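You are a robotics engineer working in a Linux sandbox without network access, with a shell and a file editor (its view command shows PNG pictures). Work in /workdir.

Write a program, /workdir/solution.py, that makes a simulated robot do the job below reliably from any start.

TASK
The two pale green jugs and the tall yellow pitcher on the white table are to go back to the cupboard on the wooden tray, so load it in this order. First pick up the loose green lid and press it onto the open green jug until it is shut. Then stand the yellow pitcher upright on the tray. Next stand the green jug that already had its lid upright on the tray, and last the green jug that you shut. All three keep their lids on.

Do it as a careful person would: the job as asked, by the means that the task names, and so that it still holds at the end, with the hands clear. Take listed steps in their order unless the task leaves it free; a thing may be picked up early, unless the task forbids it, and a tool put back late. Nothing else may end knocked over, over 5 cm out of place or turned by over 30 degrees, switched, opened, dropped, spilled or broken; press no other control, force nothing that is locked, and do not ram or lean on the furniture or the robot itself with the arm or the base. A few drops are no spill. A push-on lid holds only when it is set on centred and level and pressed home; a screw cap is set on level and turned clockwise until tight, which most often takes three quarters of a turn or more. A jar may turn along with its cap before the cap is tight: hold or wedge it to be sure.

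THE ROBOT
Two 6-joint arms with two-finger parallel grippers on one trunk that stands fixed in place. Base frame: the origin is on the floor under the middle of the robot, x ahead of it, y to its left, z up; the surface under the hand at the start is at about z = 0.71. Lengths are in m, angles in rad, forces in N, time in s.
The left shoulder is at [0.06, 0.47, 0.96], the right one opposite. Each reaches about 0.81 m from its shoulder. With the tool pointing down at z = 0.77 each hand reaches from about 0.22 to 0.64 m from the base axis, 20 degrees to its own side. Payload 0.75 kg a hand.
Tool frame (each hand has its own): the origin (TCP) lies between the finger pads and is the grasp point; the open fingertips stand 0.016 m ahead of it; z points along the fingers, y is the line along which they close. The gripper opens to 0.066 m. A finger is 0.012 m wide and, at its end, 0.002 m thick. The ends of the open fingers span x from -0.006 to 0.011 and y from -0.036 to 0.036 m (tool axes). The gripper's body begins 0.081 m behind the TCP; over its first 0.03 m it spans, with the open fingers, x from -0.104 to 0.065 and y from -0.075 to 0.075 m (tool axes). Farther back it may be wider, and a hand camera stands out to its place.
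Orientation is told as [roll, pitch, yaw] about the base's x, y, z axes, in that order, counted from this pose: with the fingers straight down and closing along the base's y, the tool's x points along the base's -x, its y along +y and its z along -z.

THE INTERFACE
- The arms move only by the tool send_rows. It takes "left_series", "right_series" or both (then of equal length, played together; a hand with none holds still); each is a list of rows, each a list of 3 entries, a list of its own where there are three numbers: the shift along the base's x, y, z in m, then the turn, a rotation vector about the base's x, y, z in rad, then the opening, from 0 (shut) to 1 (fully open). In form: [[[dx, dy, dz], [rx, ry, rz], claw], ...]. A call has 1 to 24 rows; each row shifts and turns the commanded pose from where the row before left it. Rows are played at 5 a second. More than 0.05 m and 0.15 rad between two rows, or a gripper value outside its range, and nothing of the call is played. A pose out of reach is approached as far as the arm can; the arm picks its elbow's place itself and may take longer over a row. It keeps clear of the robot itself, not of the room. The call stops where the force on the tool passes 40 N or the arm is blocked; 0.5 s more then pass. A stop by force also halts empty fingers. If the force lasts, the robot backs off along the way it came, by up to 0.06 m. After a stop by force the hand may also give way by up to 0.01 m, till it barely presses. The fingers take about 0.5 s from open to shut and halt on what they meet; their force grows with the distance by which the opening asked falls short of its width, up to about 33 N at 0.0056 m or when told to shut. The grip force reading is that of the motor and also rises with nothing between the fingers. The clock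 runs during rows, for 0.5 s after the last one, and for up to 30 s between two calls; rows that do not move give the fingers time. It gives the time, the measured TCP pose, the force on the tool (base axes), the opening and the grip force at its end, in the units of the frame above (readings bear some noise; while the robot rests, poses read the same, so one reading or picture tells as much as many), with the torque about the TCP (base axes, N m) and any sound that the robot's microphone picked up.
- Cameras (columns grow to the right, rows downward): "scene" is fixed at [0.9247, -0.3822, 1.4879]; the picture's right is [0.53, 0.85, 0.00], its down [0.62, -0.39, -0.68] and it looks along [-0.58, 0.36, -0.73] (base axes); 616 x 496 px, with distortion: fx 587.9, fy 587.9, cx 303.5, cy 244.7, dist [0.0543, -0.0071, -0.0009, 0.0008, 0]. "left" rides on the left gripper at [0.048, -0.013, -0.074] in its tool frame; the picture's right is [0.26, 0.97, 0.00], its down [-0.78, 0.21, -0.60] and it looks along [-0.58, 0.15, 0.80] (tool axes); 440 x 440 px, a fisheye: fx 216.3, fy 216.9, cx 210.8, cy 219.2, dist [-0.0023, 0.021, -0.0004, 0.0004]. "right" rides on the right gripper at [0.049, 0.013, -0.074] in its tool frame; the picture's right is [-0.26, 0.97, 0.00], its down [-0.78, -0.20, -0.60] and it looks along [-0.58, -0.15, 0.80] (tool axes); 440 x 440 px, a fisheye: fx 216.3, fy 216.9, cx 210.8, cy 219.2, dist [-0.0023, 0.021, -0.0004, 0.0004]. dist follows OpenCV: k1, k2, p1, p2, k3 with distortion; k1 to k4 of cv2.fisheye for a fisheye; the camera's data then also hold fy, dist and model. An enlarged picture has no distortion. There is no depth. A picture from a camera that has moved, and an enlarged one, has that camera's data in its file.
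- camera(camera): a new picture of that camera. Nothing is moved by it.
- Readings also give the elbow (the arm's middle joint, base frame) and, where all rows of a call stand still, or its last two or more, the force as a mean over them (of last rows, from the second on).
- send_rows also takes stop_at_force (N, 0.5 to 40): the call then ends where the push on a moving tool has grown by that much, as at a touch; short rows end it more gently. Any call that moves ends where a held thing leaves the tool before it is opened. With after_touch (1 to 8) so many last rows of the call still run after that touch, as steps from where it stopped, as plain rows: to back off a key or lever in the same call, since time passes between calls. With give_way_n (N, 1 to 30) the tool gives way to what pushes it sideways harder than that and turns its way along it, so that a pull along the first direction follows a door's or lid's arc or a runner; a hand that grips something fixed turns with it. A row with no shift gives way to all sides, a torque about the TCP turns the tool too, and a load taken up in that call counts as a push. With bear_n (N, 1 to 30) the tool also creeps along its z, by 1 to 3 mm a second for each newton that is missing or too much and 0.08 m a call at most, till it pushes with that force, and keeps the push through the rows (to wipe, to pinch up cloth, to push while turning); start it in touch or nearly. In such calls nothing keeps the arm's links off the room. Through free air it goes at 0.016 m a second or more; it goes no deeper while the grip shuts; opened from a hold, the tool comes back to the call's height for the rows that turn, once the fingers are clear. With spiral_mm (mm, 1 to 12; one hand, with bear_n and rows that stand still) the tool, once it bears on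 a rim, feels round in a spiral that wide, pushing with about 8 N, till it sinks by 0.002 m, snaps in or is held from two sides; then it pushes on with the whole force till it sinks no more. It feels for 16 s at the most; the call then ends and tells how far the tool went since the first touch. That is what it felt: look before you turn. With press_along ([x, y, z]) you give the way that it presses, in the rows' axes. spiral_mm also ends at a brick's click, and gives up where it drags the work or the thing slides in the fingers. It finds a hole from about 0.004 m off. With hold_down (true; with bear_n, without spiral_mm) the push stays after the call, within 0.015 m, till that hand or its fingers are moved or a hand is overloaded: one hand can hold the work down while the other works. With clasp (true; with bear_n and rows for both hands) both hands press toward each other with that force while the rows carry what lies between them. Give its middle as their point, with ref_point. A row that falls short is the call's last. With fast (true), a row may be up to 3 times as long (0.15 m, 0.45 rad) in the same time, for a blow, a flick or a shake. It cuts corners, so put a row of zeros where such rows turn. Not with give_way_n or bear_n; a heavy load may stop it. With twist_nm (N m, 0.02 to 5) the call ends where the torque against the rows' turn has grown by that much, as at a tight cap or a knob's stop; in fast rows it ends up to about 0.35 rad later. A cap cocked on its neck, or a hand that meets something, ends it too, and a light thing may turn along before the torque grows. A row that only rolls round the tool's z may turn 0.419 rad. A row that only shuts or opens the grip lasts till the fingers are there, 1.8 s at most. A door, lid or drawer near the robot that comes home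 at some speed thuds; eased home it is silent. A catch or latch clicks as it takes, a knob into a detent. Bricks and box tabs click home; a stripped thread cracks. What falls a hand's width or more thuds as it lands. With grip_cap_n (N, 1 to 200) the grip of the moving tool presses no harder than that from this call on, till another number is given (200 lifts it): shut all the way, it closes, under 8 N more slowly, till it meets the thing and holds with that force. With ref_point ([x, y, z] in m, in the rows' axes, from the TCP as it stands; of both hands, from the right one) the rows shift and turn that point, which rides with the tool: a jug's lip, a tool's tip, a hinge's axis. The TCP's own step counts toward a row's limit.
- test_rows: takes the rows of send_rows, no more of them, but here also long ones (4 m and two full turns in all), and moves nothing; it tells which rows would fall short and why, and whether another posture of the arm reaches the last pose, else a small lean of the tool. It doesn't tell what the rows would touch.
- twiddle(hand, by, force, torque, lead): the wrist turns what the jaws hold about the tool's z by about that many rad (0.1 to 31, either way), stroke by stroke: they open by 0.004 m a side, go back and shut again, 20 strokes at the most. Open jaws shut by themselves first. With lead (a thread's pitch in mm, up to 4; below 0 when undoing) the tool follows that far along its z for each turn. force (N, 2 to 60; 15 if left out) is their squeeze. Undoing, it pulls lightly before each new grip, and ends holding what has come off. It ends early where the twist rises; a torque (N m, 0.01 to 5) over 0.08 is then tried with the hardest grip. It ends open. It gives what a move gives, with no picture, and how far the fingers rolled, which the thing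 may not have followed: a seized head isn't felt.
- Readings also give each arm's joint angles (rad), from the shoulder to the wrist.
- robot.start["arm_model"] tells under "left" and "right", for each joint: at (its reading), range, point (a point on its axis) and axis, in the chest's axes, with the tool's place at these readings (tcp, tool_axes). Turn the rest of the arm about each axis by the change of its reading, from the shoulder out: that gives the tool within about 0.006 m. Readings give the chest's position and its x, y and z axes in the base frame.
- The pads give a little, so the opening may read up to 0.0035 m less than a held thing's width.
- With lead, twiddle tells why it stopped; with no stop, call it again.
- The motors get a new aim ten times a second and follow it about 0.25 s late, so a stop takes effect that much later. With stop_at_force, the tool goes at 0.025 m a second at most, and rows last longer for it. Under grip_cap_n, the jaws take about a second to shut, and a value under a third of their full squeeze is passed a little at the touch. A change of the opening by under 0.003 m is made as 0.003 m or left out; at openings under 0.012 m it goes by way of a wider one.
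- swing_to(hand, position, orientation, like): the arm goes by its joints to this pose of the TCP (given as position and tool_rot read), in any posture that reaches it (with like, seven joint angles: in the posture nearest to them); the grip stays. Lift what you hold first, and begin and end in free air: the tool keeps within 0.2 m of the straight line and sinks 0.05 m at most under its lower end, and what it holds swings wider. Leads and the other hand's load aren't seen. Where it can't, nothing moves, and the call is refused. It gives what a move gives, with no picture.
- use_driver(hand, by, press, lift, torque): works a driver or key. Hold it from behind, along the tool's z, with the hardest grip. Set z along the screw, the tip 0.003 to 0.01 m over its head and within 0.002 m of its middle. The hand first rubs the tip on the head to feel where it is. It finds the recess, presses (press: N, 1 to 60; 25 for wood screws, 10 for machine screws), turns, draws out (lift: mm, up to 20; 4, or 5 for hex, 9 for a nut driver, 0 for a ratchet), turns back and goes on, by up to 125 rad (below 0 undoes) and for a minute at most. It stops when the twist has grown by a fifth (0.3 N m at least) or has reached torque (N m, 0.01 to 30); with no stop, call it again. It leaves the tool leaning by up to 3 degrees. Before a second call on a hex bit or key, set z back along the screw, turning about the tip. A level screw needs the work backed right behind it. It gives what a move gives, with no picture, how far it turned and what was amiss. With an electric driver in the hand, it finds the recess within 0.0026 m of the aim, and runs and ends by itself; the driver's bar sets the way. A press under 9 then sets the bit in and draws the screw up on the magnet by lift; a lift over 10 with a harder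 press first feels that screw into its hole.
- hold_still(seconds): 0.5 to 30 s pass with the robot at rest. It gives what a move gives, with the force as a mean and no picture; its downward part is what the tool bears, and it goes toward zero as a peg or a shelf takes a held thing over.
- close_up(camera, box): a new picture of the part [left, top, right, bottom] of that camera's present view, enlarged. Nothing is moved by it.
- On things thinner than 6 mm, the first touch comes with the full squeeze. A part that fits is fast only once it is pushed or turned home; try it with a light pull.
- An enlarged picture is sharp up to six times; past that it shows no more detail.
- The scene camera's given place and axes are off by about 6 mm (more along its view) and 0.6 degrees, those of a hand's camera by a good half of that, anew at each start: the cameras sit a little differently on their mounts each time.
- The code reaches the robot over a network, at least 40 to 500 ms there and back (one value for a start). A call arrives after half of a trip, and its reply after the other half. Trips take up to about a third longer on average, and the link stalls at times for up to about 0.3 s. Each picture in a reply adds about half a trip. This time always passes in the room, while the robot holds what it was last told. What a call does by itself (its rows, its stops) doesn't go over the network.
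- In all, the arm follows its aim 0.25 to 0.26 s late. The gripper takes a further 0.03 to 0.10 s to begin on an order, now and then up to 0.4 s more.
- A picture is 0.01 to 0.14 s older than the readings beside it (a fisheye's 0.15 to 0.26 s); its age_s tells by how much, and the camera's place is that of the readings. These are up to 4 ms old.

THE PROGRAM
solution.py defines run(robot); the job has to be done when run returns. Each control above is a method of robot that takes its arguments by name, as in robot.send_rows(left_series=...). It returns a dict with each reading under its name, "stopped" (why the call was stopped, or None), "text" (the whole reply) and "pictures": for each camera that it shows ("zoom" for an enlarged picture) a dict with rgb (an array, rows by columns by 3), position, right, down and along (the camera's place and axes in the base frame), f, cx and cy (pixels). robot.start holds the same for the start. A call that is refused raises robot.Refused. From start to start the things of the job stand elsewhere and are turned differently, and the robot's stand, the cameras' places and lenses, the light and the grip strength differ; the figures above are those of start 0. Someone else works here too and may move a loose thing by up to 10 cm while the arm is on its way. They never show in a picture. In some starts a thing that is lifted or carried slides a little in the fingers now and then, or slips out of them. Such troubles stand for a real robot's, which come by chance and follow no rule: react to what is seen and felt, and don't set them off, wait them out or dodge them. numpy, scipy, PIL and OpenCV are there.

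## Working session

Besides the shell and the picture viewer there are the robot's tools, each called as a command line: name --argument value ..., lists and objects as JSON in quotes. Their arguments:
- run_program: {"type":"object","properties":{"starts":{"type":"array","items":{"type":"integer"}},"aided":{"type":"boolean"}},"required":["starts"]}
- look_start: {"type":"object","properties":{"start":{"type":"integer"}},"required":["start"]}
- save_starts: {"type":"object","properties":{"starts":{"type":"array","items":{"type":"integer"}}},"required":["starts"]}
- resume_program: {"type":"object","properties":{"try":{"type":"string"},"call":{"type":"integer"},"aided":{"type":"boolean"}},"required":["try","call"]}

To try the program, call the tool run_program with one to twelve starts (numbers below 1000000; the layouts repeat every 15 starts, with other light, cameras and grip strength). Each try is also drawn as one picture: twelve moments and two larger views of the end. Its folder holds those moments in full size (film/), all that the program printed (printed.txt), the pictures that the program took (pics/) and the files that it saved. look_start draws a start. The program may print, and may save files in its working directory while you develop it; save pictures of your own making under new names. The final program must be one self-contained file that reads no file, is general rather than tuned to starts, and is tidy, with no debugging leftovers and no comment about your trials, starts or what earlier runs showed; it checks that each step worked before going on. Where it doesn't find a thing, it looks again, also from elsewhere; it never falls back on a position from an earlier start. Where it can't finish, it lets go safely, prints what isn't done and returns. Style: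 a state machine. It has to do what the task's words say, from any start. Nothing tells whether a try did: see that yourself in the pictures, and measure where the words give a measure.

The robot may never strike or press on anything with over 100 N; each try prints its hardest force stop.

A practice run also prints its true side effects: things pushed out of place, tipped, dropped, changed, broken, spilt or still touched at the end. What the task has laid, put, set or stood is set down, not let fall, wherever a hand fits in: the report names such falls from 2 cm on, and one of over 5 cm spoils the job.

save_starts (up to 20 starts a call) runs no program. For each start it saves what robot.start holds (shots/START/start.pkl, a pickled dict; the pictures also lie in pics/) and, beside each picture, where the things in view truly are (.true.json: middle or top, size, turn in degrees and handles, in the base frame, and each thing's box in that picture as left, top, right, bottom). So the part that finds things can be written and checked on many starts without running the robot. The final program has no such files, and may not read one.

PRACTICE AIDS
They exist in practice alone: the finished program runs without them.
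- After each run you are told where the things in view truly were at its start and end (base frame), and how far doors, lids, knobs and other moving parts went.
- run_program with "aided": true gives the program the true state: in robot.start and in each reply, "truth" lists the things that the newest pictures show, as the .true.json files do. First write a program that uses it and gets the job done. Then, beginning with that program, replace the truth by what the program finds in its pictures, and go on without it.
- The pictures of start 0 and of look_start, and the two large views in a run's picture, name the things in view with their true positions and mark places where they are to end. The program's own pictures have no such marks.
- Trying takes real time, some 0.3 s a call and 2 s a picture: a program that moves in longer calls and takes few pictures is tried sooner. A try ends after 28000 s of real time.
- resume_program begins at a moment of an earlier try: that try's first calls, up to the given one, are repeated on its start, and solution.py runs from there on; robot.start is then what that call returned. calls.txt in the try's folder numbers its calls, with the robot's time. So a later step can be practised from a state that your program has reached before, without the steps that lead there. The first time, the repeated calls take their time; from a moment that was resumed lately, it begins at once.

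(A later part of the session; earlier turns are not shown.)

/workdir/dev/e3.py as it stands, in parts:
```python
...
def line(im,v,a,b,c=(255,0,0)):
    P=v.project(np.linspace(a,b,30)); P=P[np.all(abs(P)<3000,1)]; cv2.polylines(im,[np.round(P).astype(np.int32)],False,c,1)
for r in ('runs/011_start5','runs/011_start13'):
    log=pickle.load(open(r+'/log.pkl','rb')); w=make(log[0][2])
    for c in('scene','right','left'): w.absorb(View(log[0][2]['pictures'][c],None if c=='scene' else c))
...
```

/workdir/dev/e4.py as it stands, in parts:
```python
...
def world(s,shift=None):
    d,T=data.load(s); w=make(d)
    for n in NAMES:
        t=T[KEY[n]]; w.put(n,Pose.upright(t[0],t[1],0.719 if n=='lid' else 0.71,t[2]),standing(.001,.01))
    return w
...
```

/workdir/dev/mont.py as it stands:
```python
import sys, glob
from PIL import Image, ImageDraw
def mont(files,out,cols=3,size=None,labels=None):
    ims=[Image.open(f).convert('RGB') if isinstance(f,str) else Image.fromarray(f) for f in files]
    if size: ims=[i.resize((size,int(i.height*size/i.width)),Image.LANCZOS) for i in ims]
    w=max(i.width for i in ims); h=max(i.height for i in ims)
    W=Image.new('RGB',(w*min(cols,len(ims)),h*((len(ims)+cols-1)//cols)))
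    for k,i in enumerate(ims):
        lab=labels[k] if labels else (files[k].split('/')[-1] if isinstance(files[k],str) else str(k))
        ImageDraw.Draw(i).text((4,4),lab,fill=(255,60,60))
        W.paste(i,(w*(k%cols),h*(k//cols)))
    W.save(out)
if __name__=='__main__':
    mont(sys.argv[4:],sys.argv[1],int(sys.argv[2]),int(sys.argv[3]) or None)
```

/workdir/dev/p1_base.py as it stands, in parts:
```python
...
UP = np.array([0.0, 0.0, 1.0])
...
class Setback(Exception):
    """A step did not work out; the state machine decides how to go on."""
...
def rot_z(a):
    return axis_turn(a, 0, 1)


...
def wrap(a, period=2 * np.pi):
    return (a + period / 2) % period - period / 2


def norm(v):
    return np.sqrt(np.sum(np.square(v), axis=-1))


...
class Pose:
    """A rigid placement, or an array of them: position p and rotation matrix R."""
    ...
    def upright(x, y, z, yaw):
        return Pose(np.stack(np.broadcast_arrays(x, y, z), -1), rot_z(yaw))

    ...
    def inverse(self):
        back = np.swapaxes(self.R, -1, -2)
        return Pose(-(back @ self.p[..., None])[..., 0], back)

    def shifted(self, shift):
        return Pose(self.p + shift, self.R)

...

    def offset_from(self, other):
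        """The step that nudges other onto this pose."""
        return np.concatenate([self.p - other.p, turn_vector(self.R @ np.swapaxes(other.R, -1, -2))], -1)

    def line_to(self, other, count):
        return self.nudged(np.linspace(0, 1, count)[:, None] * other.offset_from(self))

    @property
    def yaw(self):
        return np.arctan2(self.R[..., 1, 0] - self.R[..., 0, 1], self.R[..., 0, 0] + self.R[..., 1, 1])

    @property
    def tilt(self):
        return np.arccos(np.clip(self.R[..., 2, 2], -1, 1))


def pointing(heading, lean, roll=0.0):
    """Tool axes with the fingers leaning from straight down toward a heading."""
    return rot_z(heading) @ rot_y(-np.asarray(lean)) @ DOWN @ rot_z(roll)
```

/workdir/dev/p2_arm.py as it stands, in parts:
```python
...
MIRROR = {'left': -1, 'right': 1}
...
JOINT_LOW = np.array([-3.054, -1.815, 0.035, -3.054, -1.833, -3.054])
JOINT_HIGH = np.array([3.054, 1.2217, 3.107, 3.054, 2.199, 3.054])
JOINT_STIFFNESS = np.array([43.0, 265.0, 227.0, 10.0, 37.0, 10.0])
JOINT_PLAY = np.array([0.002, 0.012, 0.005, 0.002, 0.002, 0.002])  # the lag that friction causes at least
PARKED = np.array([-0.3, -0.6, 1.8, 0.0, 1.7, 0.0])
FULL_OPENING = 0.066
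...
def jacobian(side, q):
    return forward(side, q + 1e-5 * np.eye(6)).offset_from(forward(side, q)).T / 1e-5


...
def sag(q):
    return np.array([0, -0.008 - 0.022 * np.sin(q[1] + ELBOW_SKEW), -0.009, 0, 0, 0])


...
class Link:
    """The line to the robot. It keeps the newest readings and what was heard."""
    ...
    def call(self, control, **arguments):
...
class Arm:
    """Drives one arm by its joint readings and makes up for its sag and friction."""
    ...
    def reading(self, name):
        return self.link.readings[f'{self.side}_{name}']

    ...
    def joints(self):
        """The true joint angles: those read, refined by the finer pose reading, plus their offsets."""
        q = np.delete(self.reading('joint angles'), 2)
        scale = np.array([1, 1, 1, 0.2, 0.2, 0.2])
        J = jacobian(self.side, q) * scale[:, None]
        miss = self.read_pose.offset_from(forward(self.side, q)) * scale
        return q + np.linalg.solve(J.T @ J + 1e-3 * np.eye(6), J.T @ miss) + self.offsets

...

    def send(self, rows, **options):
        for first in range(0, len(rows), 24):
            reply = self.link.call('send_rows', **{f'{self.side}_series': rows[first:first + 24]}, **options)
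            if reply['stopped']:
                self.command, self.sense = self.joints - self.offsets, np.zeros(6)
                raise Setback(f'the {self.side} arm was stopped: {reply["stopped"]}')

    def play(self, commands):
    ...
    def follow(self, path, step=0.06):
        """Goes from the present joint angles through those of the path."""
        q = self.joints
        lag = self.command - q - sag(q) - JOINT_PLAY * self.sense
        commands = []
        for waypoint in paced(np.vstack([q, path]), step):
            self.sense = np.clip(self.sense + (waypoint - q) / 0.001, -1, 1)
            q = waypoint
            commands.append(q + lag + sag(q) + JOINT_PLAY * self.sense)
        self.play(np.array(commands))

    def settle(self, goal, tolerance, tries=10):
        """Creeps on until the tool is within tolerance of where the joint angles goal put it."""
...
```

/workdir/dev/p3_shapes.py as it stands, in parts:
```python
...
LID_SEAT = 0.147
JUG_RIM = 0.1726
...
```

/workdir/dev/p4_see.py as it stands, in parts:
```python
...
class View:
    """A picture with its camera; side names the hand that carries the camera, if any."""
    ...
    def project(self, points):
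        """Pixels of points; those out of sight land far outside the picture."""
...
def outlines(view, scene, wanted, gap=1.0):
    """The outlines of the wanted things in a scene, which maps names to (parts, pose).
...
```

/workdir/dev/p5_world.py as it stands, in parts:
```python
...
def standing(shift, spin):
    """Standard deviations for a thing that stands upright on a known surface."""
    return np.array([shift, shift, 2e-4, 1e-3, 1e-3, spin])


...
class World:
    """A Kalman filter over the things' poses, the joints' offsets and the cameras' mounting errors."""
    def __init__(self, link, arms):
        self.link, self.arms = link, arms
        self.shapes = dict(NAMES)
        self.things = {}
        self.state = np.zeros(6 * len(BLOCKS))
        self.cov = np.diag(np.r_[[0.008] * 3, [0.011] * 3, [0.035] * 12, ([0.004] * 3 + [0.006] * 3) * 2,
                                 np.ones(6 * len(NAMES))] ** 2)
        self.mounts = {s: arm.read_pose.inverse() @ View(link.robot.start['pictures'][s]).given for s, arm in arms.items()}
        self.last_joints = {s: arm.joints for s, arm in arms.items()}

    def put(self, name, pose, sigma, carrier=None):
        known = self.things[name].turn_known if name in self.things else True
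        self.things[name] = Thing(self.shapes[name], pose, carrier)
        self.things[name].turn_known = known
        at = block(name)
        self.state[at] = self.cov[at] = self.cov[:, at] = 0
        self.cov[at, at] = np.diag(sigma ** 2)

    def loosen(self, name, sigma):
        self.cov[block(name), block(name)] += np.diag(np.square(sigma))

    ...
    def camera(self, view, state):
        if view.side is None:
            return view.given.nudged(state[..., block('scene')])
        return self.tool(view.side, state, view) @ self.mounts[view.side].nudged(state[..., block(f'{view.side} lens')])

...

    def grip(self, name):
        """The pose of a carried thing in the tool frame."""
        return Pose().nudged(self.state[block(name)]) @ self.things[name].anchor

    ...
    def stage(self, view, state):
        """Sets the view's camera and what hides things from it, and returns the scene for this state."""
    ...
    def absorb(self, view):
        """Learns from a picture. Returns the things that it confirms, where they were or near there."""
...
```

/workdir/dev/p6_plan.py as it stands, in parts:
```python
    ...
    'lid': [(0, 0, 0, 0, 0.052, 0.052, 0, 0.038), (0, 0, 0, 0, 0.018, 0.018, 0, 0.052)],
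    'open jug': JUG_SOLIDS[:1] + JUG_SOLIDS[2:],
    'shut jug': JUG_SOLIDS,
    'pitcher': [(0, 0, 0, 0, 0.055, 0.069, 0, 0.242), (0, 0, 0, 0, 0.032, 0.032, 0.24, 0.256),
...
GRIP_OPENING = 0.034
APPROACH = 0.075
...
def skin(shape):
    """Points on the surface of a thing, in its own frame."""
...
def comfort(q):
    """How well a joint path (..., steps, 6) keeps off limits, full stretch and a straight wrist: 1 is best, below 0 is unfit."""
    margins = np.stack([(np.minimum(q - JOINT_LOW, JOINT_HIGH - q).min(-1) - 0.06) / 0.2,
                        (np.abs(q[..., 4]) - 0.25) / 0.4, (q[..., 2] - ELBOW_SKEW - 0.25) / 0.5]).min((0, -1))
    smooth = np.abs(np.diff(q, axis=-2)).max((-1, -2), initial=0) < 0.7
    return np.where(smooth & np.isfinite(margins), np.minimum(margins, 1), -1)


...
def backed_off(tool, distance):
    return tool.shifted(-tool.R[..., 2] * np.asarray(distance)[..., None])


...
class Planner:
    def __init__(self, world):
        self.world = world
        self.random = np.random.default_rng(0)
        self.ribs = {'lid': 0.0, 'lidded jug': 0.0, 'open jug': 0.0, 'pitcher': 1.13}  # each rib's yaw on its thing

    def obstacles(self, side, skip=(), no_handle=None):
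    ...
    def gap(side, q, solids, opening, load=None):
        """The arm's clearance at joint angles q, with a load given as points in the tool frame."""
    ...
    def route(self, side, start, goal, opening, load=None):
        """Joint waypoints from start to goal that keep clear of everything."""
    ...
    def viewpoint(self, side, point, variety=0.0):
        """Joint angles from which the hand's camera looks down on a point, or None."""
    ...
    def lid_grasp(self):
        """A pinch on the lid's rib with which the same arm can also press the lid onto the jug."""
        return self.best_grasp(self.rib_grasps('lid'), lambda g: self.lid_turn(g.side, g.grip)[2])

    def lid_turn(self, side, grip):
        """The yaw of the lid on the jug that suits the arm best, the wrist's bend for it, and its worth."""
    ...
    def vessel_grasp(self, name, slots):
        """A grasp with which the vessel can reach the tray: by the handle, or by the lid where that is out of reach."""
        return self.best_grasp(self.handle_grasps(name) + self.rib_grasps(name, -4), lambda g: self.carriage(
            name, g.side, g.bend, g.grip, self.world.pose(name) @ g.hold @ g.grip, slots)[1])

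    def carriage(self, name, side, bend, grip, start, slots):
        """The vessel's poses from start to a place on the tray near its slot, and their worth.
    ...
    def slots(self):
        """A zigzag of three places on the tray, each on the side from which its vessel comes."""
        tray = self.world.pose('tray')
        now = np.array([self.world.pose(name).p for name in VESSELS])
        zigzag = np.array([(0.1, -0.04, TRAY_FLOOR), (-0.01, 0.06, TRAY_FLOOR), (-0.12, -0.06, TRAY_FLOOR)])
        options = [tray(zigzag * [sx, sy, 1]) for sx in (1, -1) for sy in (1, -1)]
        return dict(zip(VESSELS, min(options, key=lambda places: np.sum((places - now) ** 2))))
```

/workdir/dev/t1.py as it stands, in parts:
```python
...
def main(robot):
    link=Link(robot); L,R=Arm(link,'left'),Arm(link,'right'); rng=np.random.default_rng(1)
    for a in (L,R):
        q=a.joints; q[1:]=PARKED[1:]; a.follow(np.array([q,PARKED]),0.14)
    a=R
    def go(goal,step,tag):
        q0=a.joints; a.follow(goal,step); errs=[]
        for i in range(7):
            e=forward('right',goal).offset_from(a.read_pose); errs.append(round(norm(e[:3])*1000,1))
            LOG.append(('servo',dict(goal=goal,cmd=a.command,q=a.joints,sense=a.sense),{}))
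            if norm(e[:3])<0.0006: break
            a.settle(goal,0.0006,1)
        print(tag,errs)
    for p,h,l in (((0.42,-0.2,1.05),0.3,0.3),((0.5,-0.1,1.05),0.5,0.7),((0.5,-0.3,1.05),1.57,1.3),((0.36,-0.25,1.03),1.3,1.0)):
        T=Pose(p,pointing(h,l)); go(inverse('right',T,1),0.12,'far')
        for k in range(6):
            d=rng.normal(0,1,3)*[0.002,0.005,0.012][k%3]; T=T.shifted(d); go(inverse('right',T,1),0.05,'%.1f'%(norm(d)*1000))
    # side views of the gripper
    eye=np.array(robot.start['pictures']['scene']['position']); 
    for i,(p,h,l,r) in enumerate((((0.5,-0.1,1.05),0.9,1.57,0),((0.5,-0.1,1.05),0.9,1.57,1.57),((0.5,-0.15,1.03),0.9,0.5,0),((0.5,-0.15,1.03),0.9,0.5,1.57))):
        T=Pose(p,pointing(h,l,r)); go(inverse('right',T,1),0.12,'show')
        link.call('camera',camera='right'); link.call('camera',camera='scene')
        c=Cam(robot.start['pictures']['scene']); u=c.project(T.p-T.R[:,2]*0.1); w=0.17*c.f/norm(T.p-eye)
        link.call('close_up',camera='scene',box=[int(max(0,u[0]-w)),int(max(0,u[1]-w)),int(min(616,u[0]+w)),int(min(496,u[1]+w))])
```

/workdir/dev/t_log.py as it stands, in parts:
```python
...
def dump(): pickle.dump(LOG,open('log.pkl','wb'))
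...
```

```bash
cd /workdir; export OMP_NUM_THREADS=1; python3 - <<'EOF'
p='dev/p2_arm.py'; s=open(p).read()
s=s.replace('''    def send(self, rows''','''    @property
    def lag(self):
        """How far the command is ahead of the joints, beyond the usual sag and friction."""
        q = self.joints
        return self.command - q - sag(q) - JOINT_PLAY * self.sense

    def push(self, free_lag):
        """The downward push in N, judged by how much the lag has grown."""
        by_force = jacobian(self.side, self.joints)[:3].T / JOINT_STIFFNESS[:, None]
        heights = jacobian(self.side, self.joints)[2]
        return -heights @ (self.lag - free_lag) / (heights @ by_force[:, 2])

    def send(self, rows''')
s=s.replace('''        q = self.joints
        lag = self.command - q - sag(q) - JOINT_PLAY * self.sense
        commands = []
''','''        q, lag, commands = self.joints, self.lag, []
''')
s=s.replace('''    def grip(self''','''    def bear_down(self, force):
        """Pushes straight down harder by that many N."""
        self.play([self.command - force * jacobian(self.side, self.joints)[2] / JOINT_STIFFNESS])

    def relax(self, free_lag):
        """Takes back whatever the arm pushes with."""
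        self.play(self.command + np.outer([0.5, 1], free_lag - self.lag))

    def grip(self''')
open(p,'w').write(s)
EOF
cat > dev/p7_job.py <<'EOF'

# ---------------------------------------------------------------- the job

STEPS = {'lid': 'press the loose lid onto the open jug', 'pitcher': 'stand the pitcher on the tray',
         'lidded jug': 'stand the jug that had its lid on the tray', 'open jug': 'stand the jug that was open on the tray'}
TOPS = {'tray': 0.03, 'lid': 0.035, 'open jug': 0.15, 'shut jug': 0.15, 'pitcher': 0.2}
MOST_SETBACKS = 12
MOST_STATES = 300


class State(Enum):
    SURVEY = 'survey'
    CHOOSE = 'choose'
    STUDY = 'study'
    REACH = 'reach'
    TAKE = 'take'
    LIFT = 'lift'
    BRING = 'bring'
    INSERT = 'insert'
    PRESS = 'press'
    CARRY = 'carry'
    LOWER = 'lower'
    RELEASE = 'release'
    RECOVER = 'recover'
    DONE = 'done'


class Job:
    """The state machine. Each state's method does one step, checks it, and returns the next state."""

    def __init__(self, robot):
        self.link = Link(robot)
        self.arms = {side: Arm(self.link, side) for side in MIRROR}
        self.world = World(self.link, self.arms)
        self.plan = Planner(self.world)
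        self.scene = View(robot.start['pictures']['scene'])
        self.arm = self.name = self.grasp = self.goal = self.free_lag = None
        self.slots = {}

    def run(self):
        for arm in self.arms.values():
            arm.follow([np.r_[arm.joints[0], PARKED[1:]], PARKED], 0.14)
        state, setbacks = State.SURVEY, 0
        for _ in range(MOST_STATES):
            try:
                state = getattr(self, state.value)()
            except Setback as setback:
                print(f'{state.value}: {setback}')
                state, setbacks = State.RECOVER, setbacks + 1
            if state is State.DONE or setbacks > MOST_SETBACKS:
                break
        for name in self.open_steps():
            print('Not done:', STEPS[name])

    # ---- looking

    def look(self, camera):
        picture = self.link.call('camera', camera=camera)['pictures'][camera]
        return self.world.absorb(View(picture, camera if camera in MIRROR else None))

    def zoom(self, point, width):
        """Looks at a part of the scene camera's view that is about width metres across."""
        size = self.scene.size * np.clip(width * self.scene.focal[0] / norm(point - self.scene.camera.p) / self.scene.size[1], 0.17, 1)
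        corner = np.clip(self.scene.project(point) - size / 2, 0, self.scene.size - size)
        box = [int(v) for v in (*corner, *(corner + size))]
        return self.world.absorb(View(self.link.call('close_up', camera='scene', box=box)['pictures']['zoom']))

    def top(self, name):
        return self.world.pose(name)(TOPS[self.world.things[name].shape] * UP)

    def observe(self, name, width=0.3):
        """Looks at a thing with the scene camera and the working hand's camera; tells whether either saw it."""
        return name in self.zoom(self.top(name), width) | self.look(self.arm.side)

    def unclear(self):
        return [n for n in self.world.shapes if n not in self.world.things or not self.world.things[n].turn_known]

    def on_tray(self, name):
        if name not in self.world.things or 'tray' not in self.world.things or self.world.things[name].carrier:
            return False
        return np.all(np.abs(self.world.pose('tray').inverse()(self.world.pose(name).p)[:2]) < [0.155, 0.1])

    def open_steps(self):
        return [name for name in STEPS if name in self.world.shapes and (name == 'lid' or not self.on_tray(name))]

    # ---- moving

    @property
    def tool(self):
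        return self.world.tool(self.arm.side)

    @property
    def held(self):
        return next((name for name, thing in self.world.things.items() if thing.carrier), None)

    def travel(self, goal):
        """Takes the working arm, with what it holds, around all obstacles to the joint angles goal."""
        if not np.isfinite(goal).all():
            raise Setback('a pose is out of reach')
        load = self.world.grip(self.held)(skin(self.world.things[self.held].shape)) if self.held else None
        self.arm.follow(self.plan.route(self.arm.side, self.arm.joints, goal, self.arm.opening, load), 0.07 if self.held else 0.12)

    def park(self):
        if self.arm:
            self.arm.grip(FULL_OPENING)
            self.travel(PARKED)
            self.arm = None

    def use(self, side):
        """Makes one arm the working one; the other is parked first."""
        if self.arm is not self.arms[side]:
            self.park()
            self.arm = self.arms[side]

    def joints_for(self, tools):
        q = inverse(self.arm.side, tools, np.sign(self.arm.joints[4]))
        if not np.all((q > JOINT_LOW) & (q < JOINT_HIGH)):
            raise Setback('a pose is out of reach')
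        return q

    def glide(self, tool, tolerance=None):
        """Moves the tool along a straight line."""
        path = self.joints_for(self.tool.line_to(tool, 6)[1:])
        self.arm.follow(path, 0.035)
        if tolerance:
            self.arm.settle(path[-1], tolerance)

    def place_for(self, pose):
        """The tool pose that puts the held thing at pose."""
        return pose @ self.world.grip(self.name).inverse()

    def descend(self, pose, most_push):
        """Lowers the held thing toward pose in small steps until it meets resistance; returns the height left."""
        self.free_lag, tool = self.arm.lag, self.place_for(pose)
        for _ in range(40):
            left = self.tool.p[2] - tool.p[2]
            if left < 0.001 or self.arm.push(self.free_lag) > most_push:
                break
            self.arm.settle(self.joints_for(tool.shifted(max(left - 0.003, 0) * UP)), 0.0005, 1)
        return self.tool.p[2] - tool.p[2]

    def check_hold(self):
        if not 0.002 < self.arm.opening < 0.016:
            raise Setback(f'the {self.name} is not in the fingers')

    def choose_grasp(self):
        if self.name == 'lid':
            return self.plan.lid_grasp()
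        self.slots = self.slots or self.plan.slots()
        self.slots = {name: slot for name, slot in self.slots.items() if not self.on_tray(name)}
        return self.plan.vessel_grasp(self.name, self.slots)

    # ---- states

    def survey(self):
        """Finds every thing and its turn: with the scene camera, then from above with the hands' cameras."""
        self.park()
        self.look('scene')
        for name in list(self.world.things):
            self.zoom(self.top(name), 0.55 if name == 'tray' else 0.3)
        sweep = [np.array([x, y, 0.9]) for x, y in ((0.45, -0.3), (0.45, 0.25), (0.6, -0.25), (0.6, 0.25), (0.45, 0), (0.3, -0.2))]
        for attempt in range(14):
            if not self.unclear():
                return State.CHOOSE
            name = self.unclear()[0]
            point = self.top(name) if name in self.world.things else sweep[attempt % len(sweep)]
            self.zoom(point, 0.3 if name in self.world.things else 0.45)
            if name in self.unclear():
                self.view_from_above(point, 'left' if point[1] > 0.2 * (-1) ** attempt else 'right', 0.1 * attempt)
        raise Setback(f'could not make out the {" and the ".join(self.unclear())}')

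    def view_from_above(self, point, side, variety=0.0):
        goal = self.plan.viewpoint(side, point, variety)
        if goal is not None:
            self.use(side)
            self.arm.grip(FULL_OPENING)
            self.travel(goal)
            self.look(side)

    def choose(self):
        """Takes the first step that is not done. With none left, all is checked once more with the arms parked."""
        if self.unclear():
            return State.SURVEY
        if self.open_steps():
            self.name = self.open_steps()[0]
            return State.STUDY
        if self.arm:
            return State.SURVEY
        return State.DONE

    def study(self):
        """Looks at the thing from above with the hand that is to take it."""
        side = self.choose_grasp().side
        for name in ['open jug', 'lid'] if self.name == 'lid' else [self.name]:
            self.view_from_above(self.top(name), side)
        return State.REACH

    def reach(self):
        """Brings the hand in front of the thing and checks that it is still where it was."""
        if self.unclear():
            return State.SURVEY
        self.grasp, before = self.choose_grasp(), self.world.pose(self.name)
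        self.use(self.grasp.side)
        self.travel(inverse(self.grasp.side, backed_off(before @ self.grasp.hold, APPROACH), self.grasp.bend))
        if not self.observe(self.name):
            raise Setback(f'the {self.name} is not where it was')
        moved = self.world.pose(self.name).offset_from(before)
        return State.TAKE if norm(moved[:3]) < 0.015 and norm(moved[3:]) < 0.2 and not self.unclear() else State.REACH

    def take(self):
        self.arm.grip(GRIP_OPENING)
        for distance in (APPROACH, 0.04, 0):
            self.glide(backed_off(self.world.pose(self.name) @ self.grasp.hold, distance), 0.002)
            if distance == 0.04:
                self.look(self.arm.side)
        self.arm.grip(0)
        self.check_hold()
        self.world.put(self.name, self.grasp.grip, np.array([0.004, 0.002, 0.004, 0.05, 0.08, 0.05]), self.arm.side)
        return State.LIFT

    def lift(self):
        self.glide(self.tool.shifted((0.06 if self.name == 'lid' else 0.035) * UP))
        self.check_hold()
        if not self.observe(self.name):
            raise Setback(f'the {self.name} did not come up with the hand')
        return State.BRING if self.name == 'lid' else State.CARRY

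    def bring(self):
        """Holds the lid beside the jug's mouth, where the hand's camera sees both."""
        side, grip = self.arm.side, self.world.grip('lid')
        yaw, bend, worth = self.plan.lid_turn(side, grip)
        if not np.isfinite(worth):
            raise Setback('the open jug is out of reach')
        self.goal = Pose(self.world.pose('open jug').p, rot_z(yaw))
        over = self.place_for(self.goal.shifted(0.22 * UP))
        beside = over.shifted(0.07 * np.outer([1, -1], over.R[:, 1]))
        q = inverse(side, beside, bend)
        room = self.plan.gap(side, np.nan_to_num(q), self.plan.obstacles(side), 0.01, grip(skin('lid')))
        self.travel(q[np.argmax(np.minimum(room, 0.04) * 20 + comfort(q[:, None]))])
        self.check_hold()
        if not self.observe('open jug'):
            raise Setback('the open jug is not where it was')
        return State.INSERT if norm(self.world.pose('open jug').p - self.goal.p) < 0.015 else State.BRING

    def lid_at(self, height):
        return Pose(self.world.pose('open jug').p + height * UP, self.goal.R)

    def insert(self):
        """Centres the lid over the mouth and lowers it in. If it lands on the rim, it is raised and centred again."""
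        self.glide(self.place_for(self.lid_at(0.21)))
        for _ in range(4):
            for _ in range(3):
                self.glide(self.place_for(self.lid_at(JUG_RIM + 0.01)), 0.0008)
                self.observe('open jug', 0.2)
                if norm((self.world.pose('lid').p - self.world.pose('open jug').p)[:2]) < 0.0012:
                    break
            self.check_hold()
            if self.descend(self.lid_at(LID_SEAT), 5) < 0.012:
                return State.PRESS
            self.arm.relax(self.free_lag)
        raise Setback('the lid does not go into the jug')

    def press(self):
        """Pushes the lid down harder and harder until it snaps home."""
        self.link.sounds = ''
        for _ in range(16):
            self.arm.bear_down(2)
            if 'snap' in self.link.sounds:
                break
        self.arm.relax(self.free_lag)
        if 'snap' not in self.link.sounds:
            self.glide(self.place_for(self.lid_at(JUG_RIM + 0.02)))
            return State.INSERT
        self.plan.ribs['open jug'] = self.world.pose('lid').yaw - self.world.pose('open jug').yaw
        self.world.shut_jug()
        self.name = 'open jug'
        return State.RELEASE

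    def carry(self):
        """Carries the vessel, low and upright, to a free place over the tray."""
        name, start = self.name, self.world.pose(self.name)
        poses, _ = self.plan.carriage(name, self.arm.side, np.sign(self.arm.joints[4]), self.world.grip(name),
                                      Pose(start.p, rot_z(start.yaw)), self.slots)
        if poses is None:
            raise Setback(f'no way to carry the {name} to the tray')
        self.goal = poses[-1]
        self.glide(self.place_for(poses[1]), 0.004)
        self.arm.follow(self.joints_for(self.place_for(poses[2:-2])), 0.05)
        self.check_hold()
        return State.LOWER

    def lower(self):
        """Sets the vessel down until the tray takes its weight."""
        for height in (0.03, 0.012):
            self.observe(self.name)
            self.glide(self.place_for(self.goal.shifted(height * UP)), 0.002)
        self.check_hold()
        self.descend(self.goal.shifted(-0.02 * UP), 5)
        pose = self.world.pose(self.name)
        self.world.put(self.name, Pose.upright(*pose.p[:2], self.goal.p[2], pose.yaw), standing(0.004, 0.05))
        return State.RELEASE

    def release(self):
        """Opens the fingers, backs away, and checks that the vessel stands where it was left."""
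        self.arm.grip(GRIP_OPENING)
        self.glide(backed_off(self.tool, APPROACH))
        if not self.observe(self.name):
            raise Setback(f'the {self.name} does not stand where it was left')
        return State.CHOOSE

    def recover(self):
        return State.DONE


def run(robot):
    Job(robot).run()
EOF
python3 - <<'EOF'
p='/workdir/dev/p5_world.py'; s=open(p).read()
s=s.replace('''    def loosen(self''','''    def shut_jug(self):
        """From now on the loose lid is a part of the jug that was open."""
        del self.shapes['lid'], self.things['lid']
        self.shapes['open jug'] = self.things['open jug'].shape = 'shut jug'
        self.loosen('open jug', standing(0.003, 0.05))

    def loosen(self''')
open(p,'w').write(s)
EOF
cat > dev/t_dbg.py <<'EOF'

# ---- practice-only logging
import pickle, copy, time, os
np.set_printoptions(suppress=True,linewidth=200,precision=4)
SNAPS=[]; TRACE=[]; CUR={'state':'start','n':0,'truth':[],'pic':None}
_call=Link.call
def _logged(self,control,**a):
    o=_call(self,control,**a); CUR['n']+=1
    if o.get('truth') is not None and control in('camera','close_up'): CUR['truth']=o['truth']
    if control in('camera','close_up'): CUR['pic']=list(o['pictures'].values())[0]
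    else:
        job=CUR.get('job'); arm=job.arm if job else None
        if arm: TRACE.append(dict(n=CUR['n'],state=CUR['state'],t=o['time'],side=arm.side,q=arm.joints,cmd=arm.command.copy(),tool=job.tool.p,f=arm.reading('force'),w=arm.opening,heard=o.get('heard'),stopped=o['stopped'],off=arm.offsets.copy()))
        if o.get('heard'): print('   heard',o['heard'],'call',CUR['n'],'t',o['time'])
    return o
Link.call=_logged
def true_pose(w,name):
    kind={'tray':'wooden tray','lid':'jug lid','pitcher':'pitcher'}.get(name,'jug'); p=w.pose(name); best=None
    for t in CUR['truth']:
        if t['name']!=kind: continue
        y=np.radians(t['yaw']-(0 if name=='tray' else 90)); c=np.array(t['centre'],float)
        c[:2]-={'pitcher':0.021,'jug':0.0195}.get(kind,0)*np.array([np.cos(y),np.sin(y)]); c[2]-={'pitcher':0.116,'jug':0.0865,'jug lid':0.026,'wooden tray':0.031}[kind]
        if norm(c-p.p)<0.13 and(best is None or norm(c-p.p)<norm(best[0]-p.p)): best=(c,y,t.get('tilt',0))
    return best
def overlay(w,v,gain=1.5):
    sc=w.stage(v,w.state); im=np.clip(CUR['pic']['rgb']*gain,0,255).astype(np.uint8).copy()
    for o in outlines(v,sc,list(sc)):
        for p in v.project(sc[o.name][1](o.points)): cv2.circle(im,tuple(np.round(p*16).astype(int)),12,(255,0,0) if o.part.cue!='tint' else (0,0,255),-1,cv2.LINE_AA,4)
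    return im
def snapshot(w):
    return dict(state=w.state.copy(),cov=w.cov.copy(),shapes=dict(w.shapes),things={n:dict(t.__dict__,anchor=(t.anchor.p.copy(),t.anchor.R.copy())) for n,t in w.things.items()},
      readings={k:v for k,v in w.link.readings.items() if k not in('pictures','truth','text','arm_model')},last=copy.deepcopy(w.last_joints),mounts={s:(m.p.copy(),m.R.copy()) for s,m in w.mounts.items()})
_absorb=World.absorb
def _abs(self,view):
    snap=snapshot(self); t0=time.process_time(); seen=_absorb(self,view); k=len(SNAPS)
    pic=dict(CUR['pic']); pic['rgb']=cv2.imencode('.png',pic['rgb'])[1]
    SNAPS.append(dict(snap,pic=pic,side=view.side,truth=CUR['truth'],step=CUR['state'],seen=seen))
    cv2.imwrite('o%03d.jpg'%k,overlay(self,view)[...,::-1])
    o=[]
    for n in self.things:
        t=true_pose(self,n); p=self.pose(n); s=('+' if n in seen else '-')+{'lidded jug':'J','open jug':'O','lid':'L','tray':'T','pitcher':'P'}[n]+('' if self.things[n].turn_known else '?')
        if t is not None and (n in seen or self.things[n].carrier):
            d=(p.p-t[0])*1000; s+='(%.1f %.1f%s %.0f)'%(d[0],d[1],' z%.1f t%.1f/%.1f'%(d[2],np.degrees(p.tilt),t[2]) if self.things[n].carrier else '',np.degrees(wrap(p.yaw-t[1],np.pi if n in('lid','tray') else 2*np.pi)))
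        o.append(s)
    print('  o%03d %s %.1fs'%(k,view.side or 'scene',time.process_time()-t0),' '.join(o))
    return seen
World.absorb=_abs
def _wrap(name):
    f=getattr(Job,name)
    def g(self):
        CUR['state']=name; CUR['job']=self; print('%s %s call %d t %.0f'%(name.upper(),self.name,CUR['n'],self.link.readings['time']),'w %.4f'%self.arm.opening if self.arm else '')
        return f(self)
    setattr(Job,name,g)
for _s in State:
    if _s is not State.DONE: _wrap(_s.value)
_cg=Job.choose_grasp
def _cg2(self):
    g=_cg(self); print('   grasp',g.side,g.bend,'lean %.0f'%np.degrees(np.arccos(-g.hold.R[2,2])),'U' if g.hold.R[2,0]>0 else 'd','skew %.0f'%np.degrees((g.hold@g.grip).yaw),'rib' if norm(g.hold.p[:2])<.05 else 'handle','v %.1f'%g.value); return g
Job.choose_grasp=_cg2
_desc=Job.descend
def _desc2(self,pose,most):
    r=_desc(self,pose,most); print('   descend left %.1f push %.1f'%(r*1000,self.arm.push(self.free_lag))); return r
Job.descend=_desc2
_run=run
def run(robot):
    import sys,io,traceback
    out=sys.stdout; sys.stdout=buf=io.StringIO()
    try: _run(robot)
    except BaseException: traceback.print_exc(file=buf)
    finally:
        sys.stdout=out; open('log.txt','w').write(buf.getvalue()); pickle.dump((SNAPS,TRACE),open('log.pkl','wb'))
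        L=buf.getvalue().splitlines(); print('\n'.join([l for l in L if l[:1].islower() or l.startswith(('Not','Trace'))][-8:]+L[-1:]))
EOF
cat > dev/b.sh <<'EOF'
#!/bin/bash
cd /workdir; dev/mk.sh ${1:-1500} p1_base.py p2_arm.py p3_shapes.py p4_see.py p5_world.py p6_plan.py p7_job.py t_dbg.py
EOF
chmod +x dev/b.sh; dev/b.sh
```

```text
built
```

run_program --starts '[0]' --aided true

```text
start 0: the program ran to its end; ended at 292 s after 215 calls; force stops 0; side effects: none; picture: runs/014_start0/film.png
truly, at the start (base frame, m): jug middle [0.38, -0.235, 0.797], turned -90.0 degrees; pitcher middle [0.589, -0.225, 0.826], turned -90.0 degrees; tray top [0.49, -0.005, 0.719], turned 0.0 degrees; jug middle [0.35, 0.243, 0.797], turned 164.0 degrees; jug lid middle [0.344, 0.224, 0.882], turned 164.0 degrees; jug lid middle [0.43, -0.005, 0.745], turned -90.0 degrees; pitcher lid middle [0.61, -0.225, 0.938], turned -90.0 degrees; wooden tray middle [0.49, -0.005, 0.741], turned 0.0 degrees
truly, at the end (base frame, m): jug middle [0.351, -0.064, 0.806], turned -83.0 degrees; pitcher middle [0.576, -0.049, 0.835], turned -74.0 degrees; tray top [0.49, -0.005, 0.719], turned 0.0 degrees; jug middle [0.461, 0.066, 0.806], turned -147.0 degrees
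CHOOSE open jug call 215 t 290
```

```bash
cd /workdir; cat runs/014_start0/log.txt
```

```text
SURVEY None call 4 t 15 
  o000 scene 2.8s +P?(-10.6 6.7 180) +T +L? +J(-8.9 7.1 -1) +O?(-11.0 8.7 179)
  o001 scene 1.6s +P?(-10.7 6.8 179) -T +L? -J +O?(-11.0 8.8 180)
  o002 scene 1.7s +P(-10.6 6.8 -1) +T +L? +J(-7.8 6.4 -0) +O?(-11.0 8.8 180)
  o003 scene 0.6s +P(-10.7 6.8 -1) +T +L -J -O?
  o004 scene 0.3s -P -T -L +J(-7.8 6.4 -0) -O?
  o005 scene 1.0s +P(-10.6 7.0 -1) +T -L -J +O?(-10.8 8.8 179)
  o006 scene 0.9s +P(-10.6 7.0 -1) +T -L -J +O?(-10.8 8.8 179)
  o007 right 1.4s +P(-7.4 9.2 -1) +T(-7.4 8.9 -1) +L(-6.8 9.2 -2) -J +O(-7.6 11.1 -1)
CHOOSE None call 14 t 30 w 0.0661
STUDY lid call 14 t 30 w 0.0661
   grasp right 1 lean 15 d skew 0 rib v 0.7
  o008 right 0.4s +P(-8.2 10.1 -1) +T(-7.5 10.4 -1) +L(-6.7 10.7 -2) -J +O(-8.8 12.7 -1)
  o009 right 0.4s -P +T(-8.1 2.4 0) +L(-7.0 2.1 -2) -J -O
REACH lid call 20 t 37 w 0.0661
   grasp right 1 lean 15 d skew 0 rib v 0.9
  o010 scene 0.4s +P(-6.0 3.8 0) +T(-8.0 2.4 0) +L(-7.3 2.0 -2) -J -O
  o011 right 0.4s -P +T(-5.0 4.7 0) +L(-4.4 3.6 -3) -J -O
TAKE lid call 23 t 40 w 0.0661
  o012 right 0.4s -P -T +L(-2.3 4.8 -3) -J -O
LIFT lid call 35 t 54 w 0.0091
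  o013 scene 0.4s +P(-1.2 6.3 0) +T(-3.0 5.1 0) +L(-0.7 2.8 z3.0 t2.1/1.0 -7) -J -O
  o014 right 0.8s -T +L(-3.6 3.6 z-0.1 t1.8/1.0 -6) -J -O -P
BRING lid call 38 t 56 w 0.0091
  o015 scene 0.4s +T(-2.3 5.8 0) +L(-0.2 6.2 z-0.7 t0.4/1.0 -7) -J +O(-0.4 6.8 -0) +P(-0.8 7.2 0)
  o016 right 0.4s -T +L(-2.5 5.8 z-1.3 t0.7/1.0 -6) +J(-3.8 4.8 0) +O(-0.8 6.6 0) -P
INSERT lid call 42 t 64 w 0.0091
  o017 scene 0.4s -T +L(-1.5 7.4 z-0.6 t0.1/1.0 -6) -J +O(-1.2 7.0 0) +P(-1.6 7.2 0)
  o018 right 0.5s +T(-3.2 6.1 0) +L(-3.3 7.2 z-0.7 t0.4/1.0 -5) -J +O(-1.5 7.0 0) -P
   descend left 0.8 push 4.0
PRESS lid call 67 t 88 w 0.0091
   heard snap call 74 t 93.3
RELEASE open jug call 75 t 94 w 0.0091
  o019 scene 0.3s +T(-3.2 5.9 0) -J +O(-0.9 6.8 0) +P(-2.0 7.2 0)
  o020 right 0.4s +T(-2.4 6.4 0) -J +O(-0.9 6.7 0) +P(-1.5 7.6 0)
CHOOSE open jug call 79 t 98 w 0.0342
STUDY pitcher call 79 t 98 w 0.0342
   grasp right 1 lean 70 U skew 0 handle v -0.2
  o021 right 0.4s +T(-1.1 6.5 0) -J -O +P(0.9 7.9 -0)
REACH pitcher call 82 t 109 w 0.0661
   grasp right 1 lean 70 U skew 0 handle v -0.3
  o022 scene 0.3s -T -J +O(1.2 7.0 0) +P(0.8 7.7 -0)
  o023 right 0.5s -T +J(-1.5 5.9 1) +O(1.4 6.8 0) +P(0.8 7.8 -1)
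TAKE pitcher call 85 t 119 w 0.0661
  o024 right 0.4s -T +J(-1.1 6.2 2) +O(1.5 6.6 0) +P(1.0 7.9 -1)
LIFT pitcher call 92 t 129 w 0.0110
  o025 scene 0.3s +T(-1.0 6.9 -0) -J +O(1.6 6.8 0) +P(-1.8 6.2 z1.1 t2.3/2.0 -1)
  o026 right 0.4s -T +J(-1.1 6.4 3) -O -P(-2.6 6.1 z-0.6 t2.5/2.0 -1)
CARRY pitcher call 95 t 131 w 0.0110
LOWER pitcher call 97 t 138 w 0.0110
  o027 scene 0.3s -T +J(-1.2 5.2 1) -O +P(2.4 7.8 z-0.3 t1.0/1.0 -0)
  o028 right 0.3s -T +J(-1.2 5.2 1) -O -P(2.2 7.9 z-0.0 t0.9/1.0 -0)
  o029 scene 0.3s +T(-1.6 6.9 0) +J(-1.0 5.1 1) -O +P(1.4 7.4 z-0.2 t0.4/1.0 -0)
  o030 right 0.3s -T +J(-0.9 5.2 1) -O -P(1.1 7.7 z-0.6 t0.3/1.0 -0)
   descend left 16.8 push 5.0
RELEASE pitcher call 115 t 152 w 0.0110
  o031 scene 0.3s +T(-2.5 7.4 0) -J -O +P(-0.6 7.3 0)
  o032 right 0.8s +T(-2.2 7.4 0) +J(-2.3 5.8 1) +P(0.1 7.6 0) -O
CHOOSE pitcher call 119 t 156 w 0.0338
STUDY lidded jug call 119 t 156 w 0.0338
   grasp left 1 lean 50 U skew 23 handle v -1.7
  o033 left 0.4s +T(-1.2 6.7 0) +J(-0.8 5.1 0) +P(1.0 6.6 0) -O
REACH lidded jug call 125 t 171 w 0.0661
   grasp left 1 lean 50 U skew 23 handle v -1.7
  o034 scene 0.3s -T +J(-0.6 4.9 0) -P -O
  o035 left 0.7s +J(-1.6 4.7 0) -P -O -T
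TAKE lidded jug call 128 t 175 w 0.0661
  o036 left 0.7s +J(-1.5 4.5 0) -P -O -T
LIFT lidded jug call 136 t 188 w 0.0080
  o037 scene 0.3s +J(3.6 7.4 z-0.2 t3.4/4.0 0) -P -O -T
  o038 left 0.6s +J(2.4 7.7 z-0.3 t3.5/4.0 0) -P -O -T
CARRY lidded jug call 139 t 189 w 0.0080
LOWER lidded jug call 141 t 196 w 0.0080
  o039 scene 0.3s +J(3.0 5.1 z0.5 t1.0/1.0 1) +P(0.3 6.6 0) -O -T
  o040 left 0.6s +J(3.2 5.9 z-0.5 t1.3/1.0 1) -P -O -T
  o041 scene 0.4s +J(0.9 5.3 z0.2 t0.3/1.0 0) +P(0.3 6.6 0) -O -T
  o042 left 0.3s -J(0.6 5.4 z0.0 t0.1/1.0 0) -P -O -T
   descend left 13.5 push 5.5
RELEASE lidded jug call 163 t 214 w 0.0087
  o043 scene 0.3s +J(-0.3 5.9 2) +P(-0.2 7.2 0) -O -T
  o044 left 0.3s +J(0.3 5.4 2) -P -O -T
CHOOSE lidded jug call 167 t 218 w 0.0334
STUDY open jug call 167 t 218 w 0.0334
   grasp right 1 lean 70 U skew 0 handle v -0.4
  o045 right 0.3s -J +P(0.0 7.8 0) +O(0.1 11.1 14) +T(-0.6 8.2 0)
REACH open jug call 173 t 234 w 0.0657
   grasp right 1 lean 70 U skew -11 handle v -0.3
  o046 scene 0.3s -J -P +O(0.8 9.3 14) +T(-1.2 8.0 0)
  o047 right 0.4s +J(-0.6 5.9 2) -P +O(0.7 7.8 14) +T(-1.5 6.8 0)
TAKE open jug call 177 t 243 w 0.0657
  o048 right 0.3s +J(-0.8 6.0 2) -P +O(0.8 7.9 14) -T
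LIFT open jug call 184 t 254 w 0.0084
  o049 scene 0.3s -J -P +O(2.6 6.4 z1.3 t0.8/1.0 4) +T(-1.1 6.7 0)
  o050 right 0.4s +J(-1.0 6.0 2) -P +O(2.6 6.9 z0.1 t0.7/1.0 4) -T
CARRY open jug call 187 t 257 w 0.0084
LOWER open jug call 189 t 266 w 0.0084
  o051 scene 0.4s +J(-0.7 5.8 2) +P(-0.4 6.6 0) +O(0.5 5.0 z0.2 t0.4/0.0 1) -T
  o052 right 0.3s -J -P +O(1.8 5.6 z1.5 t0.5/0.0 1) -T
  o053 scene 0.3s +J(-0.7 5.7 2) +P(-0.6 6.4 0) +O(2.1 4.2 z0.4 t0.5/0.0 0) -T
  o054 right 0.3s -J -P +O(1.4 5.2 z0.6 t0.1/0.0 0) -T
   descend left 18.8 push 6.2
RELEASE open jug call 204 t 279 w 0.0084
  o055 scene 0.4s +J(-0.7 5.6 2) +P(-0.7 6.4 0) +O(0.9 6.2 0) -T
  o056 right 0.7s -P +O(0.6 6.2 0) -T -J
CHOOSE open jug call 208 t 284 w 0.0342
SURVEY open jug call 208 t 284 w 0.0342
  o057 scene 0.3s +P(-0.9 6.5 0) +O(0.6 6.3 1) +T +J(-0.5 5.5 2)
  o058 scene 0.4s +P(-0.7 6.6 0) +O(0.8 6.2 1) +T +J(-0.5 5.6 2)
  o059 scene 0.3s +P(-0.7 6.5 0) +O(0.8 6.2 0) -T +J(-0.5 5.7 2)
  o060 scene 0.4s +P(-0.6 6.5 0) +O(0.8 6.1 1) +T +J(-0.4 5.6 1)
  o061 scene 0.3s +P(-0.6 6.6 0) +O(0.9 6.1 1) -T +J(-0.5 5.5 1)
CHOOSE open jug call 215 t 290 
```

View /workdir/runs/014_start0/film.png

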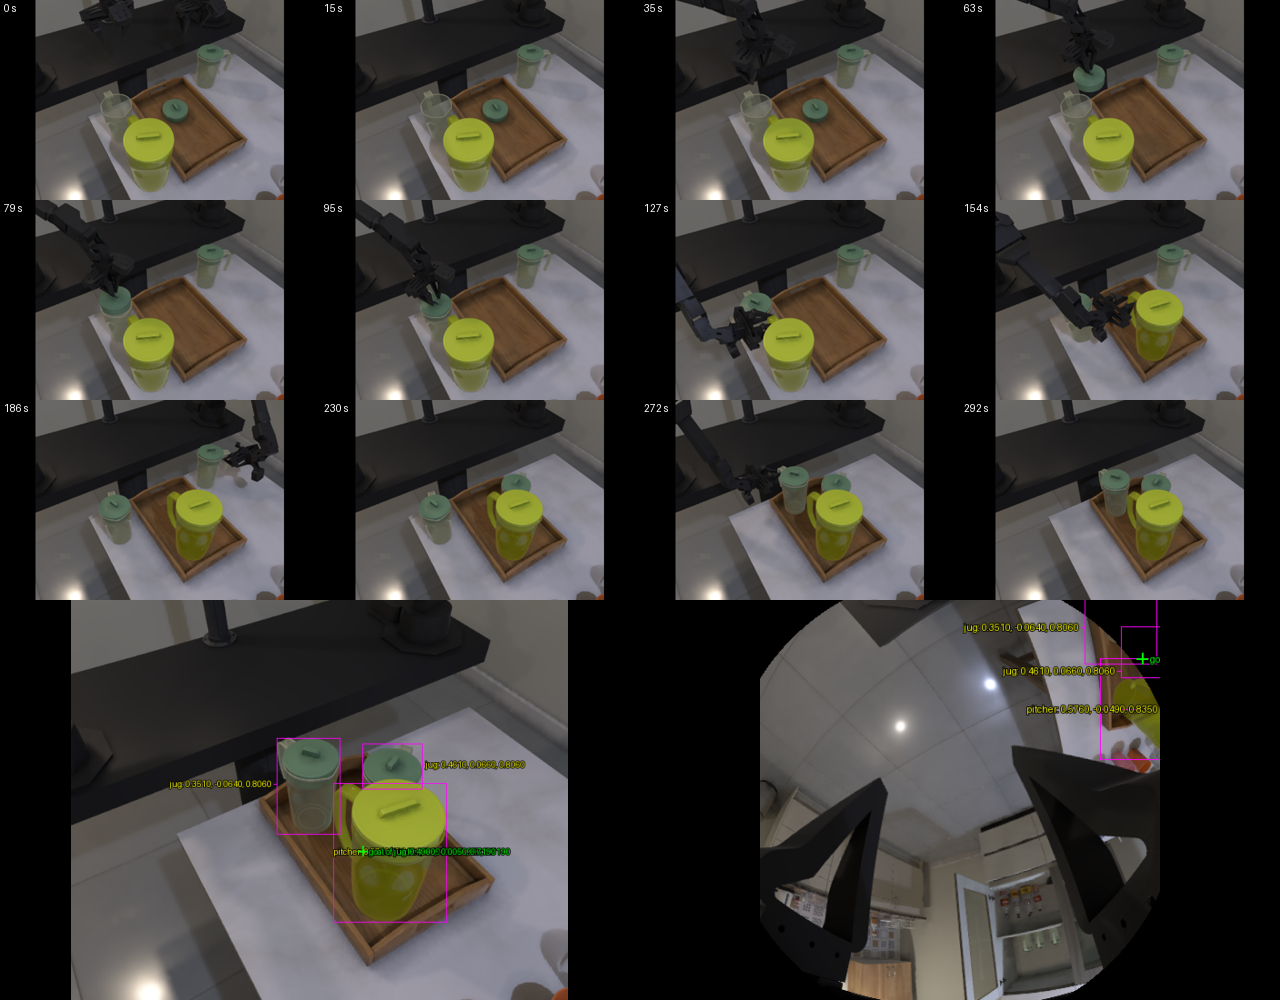

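```bash
cd /workdir; export OMP_NUM_THREADS=1; cat > dev/tr.py <<'EOF'
# prints changes of the true poses over a run:  tr.py RUNDIR
import sys,pickle,numpy as np
def changes(d,thr=0.0015):
    S,T=pickle.load(open(d+'/log.pkl','rb')); last={}; out=[]
    for k,s in enumerate(S):
        for t in s['truth']:
            if t['name'] in('tray','pitcher lid'): continue
            c=np.array(t['centre']); same=[key for key in last if key[0]==t['name']]
            cap=2 if t['name'].startswith('jug') else 1
            key=min(same,key=lambda key:np.linalg.norm(last[key][0]-c)) if same else None
            if key is None or (len(same)<cap and np.linalg.norm(last[key][0]-c)>0.12): key=(t['name'],len(same)); last[key]=(c,t['yaw'],t.get('tilt',0)); continue
            dc=c-last[key][0]; dy=(t['yaw']-last[key][1]+180)%360-180
            if np.linalg.norm(dc)>thr or abs(dy)>1.5:
                out.append((k,s['step'],key,dc*1000,dy,t.get('tilt',0),c)); last[key]=(c,t['yaw'],t.get('tilt',0))
    return out
if __name__=='__main__':
    for k,step,key,dc,dy,tilt,c in changes(sys.argv[1]):
        if key[0]!='jug lid' or len(sys.argv)>2: print('o%03d'%k,step,key,np.round(dc),'yaw',dy,'tilt',tilt)
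EOF
python3 dev/tr.py runs/014_start0; cd runs/014_start0; python3 ../../dev/mont.py /tmp/m.png 4 400 o016.jpg o018.jpg o017.jpg o023.jpg o024.jpg o026.jpg o035.jpg o036.jpg o038.jpg o045.jpg o047.jpg o052.jpg
```

```text
o025 lift ('pitcher', 0) [-7. -1. 17.] yaw 0.0 tilt 2
o027 lower ('pitcher', 0) [-13. 176.  64.] yaw 14.0 tilt 1
o029 lower ('pitcher', 0) [ -2.   0. -40.] yaw 1.0 tilt 1
o031 release ('jug', 0) [ 7. -3.  0.] yaw -14.0 tilt 0
o031 release ('pitcher', 0) [  9.   1. -32.] yaw 1.0 tilt 0
o037 lift ('jug', 1) [29. -1. 32.] yaw 24.0 tilt 4
o039 lower ('jug', 1) [  74. -172.   42.] yaw 28.0 tilt 1
o041 lower ('jug', 1) [  2.   3. -37.] yaw 2.0 tilt 1
o043 release ('jug', 1) [  6.  -7. -28.] yaw -5.0 tilt 0
o049 lift ('jug', 0) [ 1.  1. 28.] yaw 2.0 tilt 1
o051 lower ('jug', 0) [-38. 170.  43.] yaw 15.0 tilt 0
o053 lower ('jug', 0) [ -2.   1. -33.] yaw 3.0 tilt 0
o055 release ('jug', 0) [  3.   2. -29.] yaw 1.0 tilt 0
```

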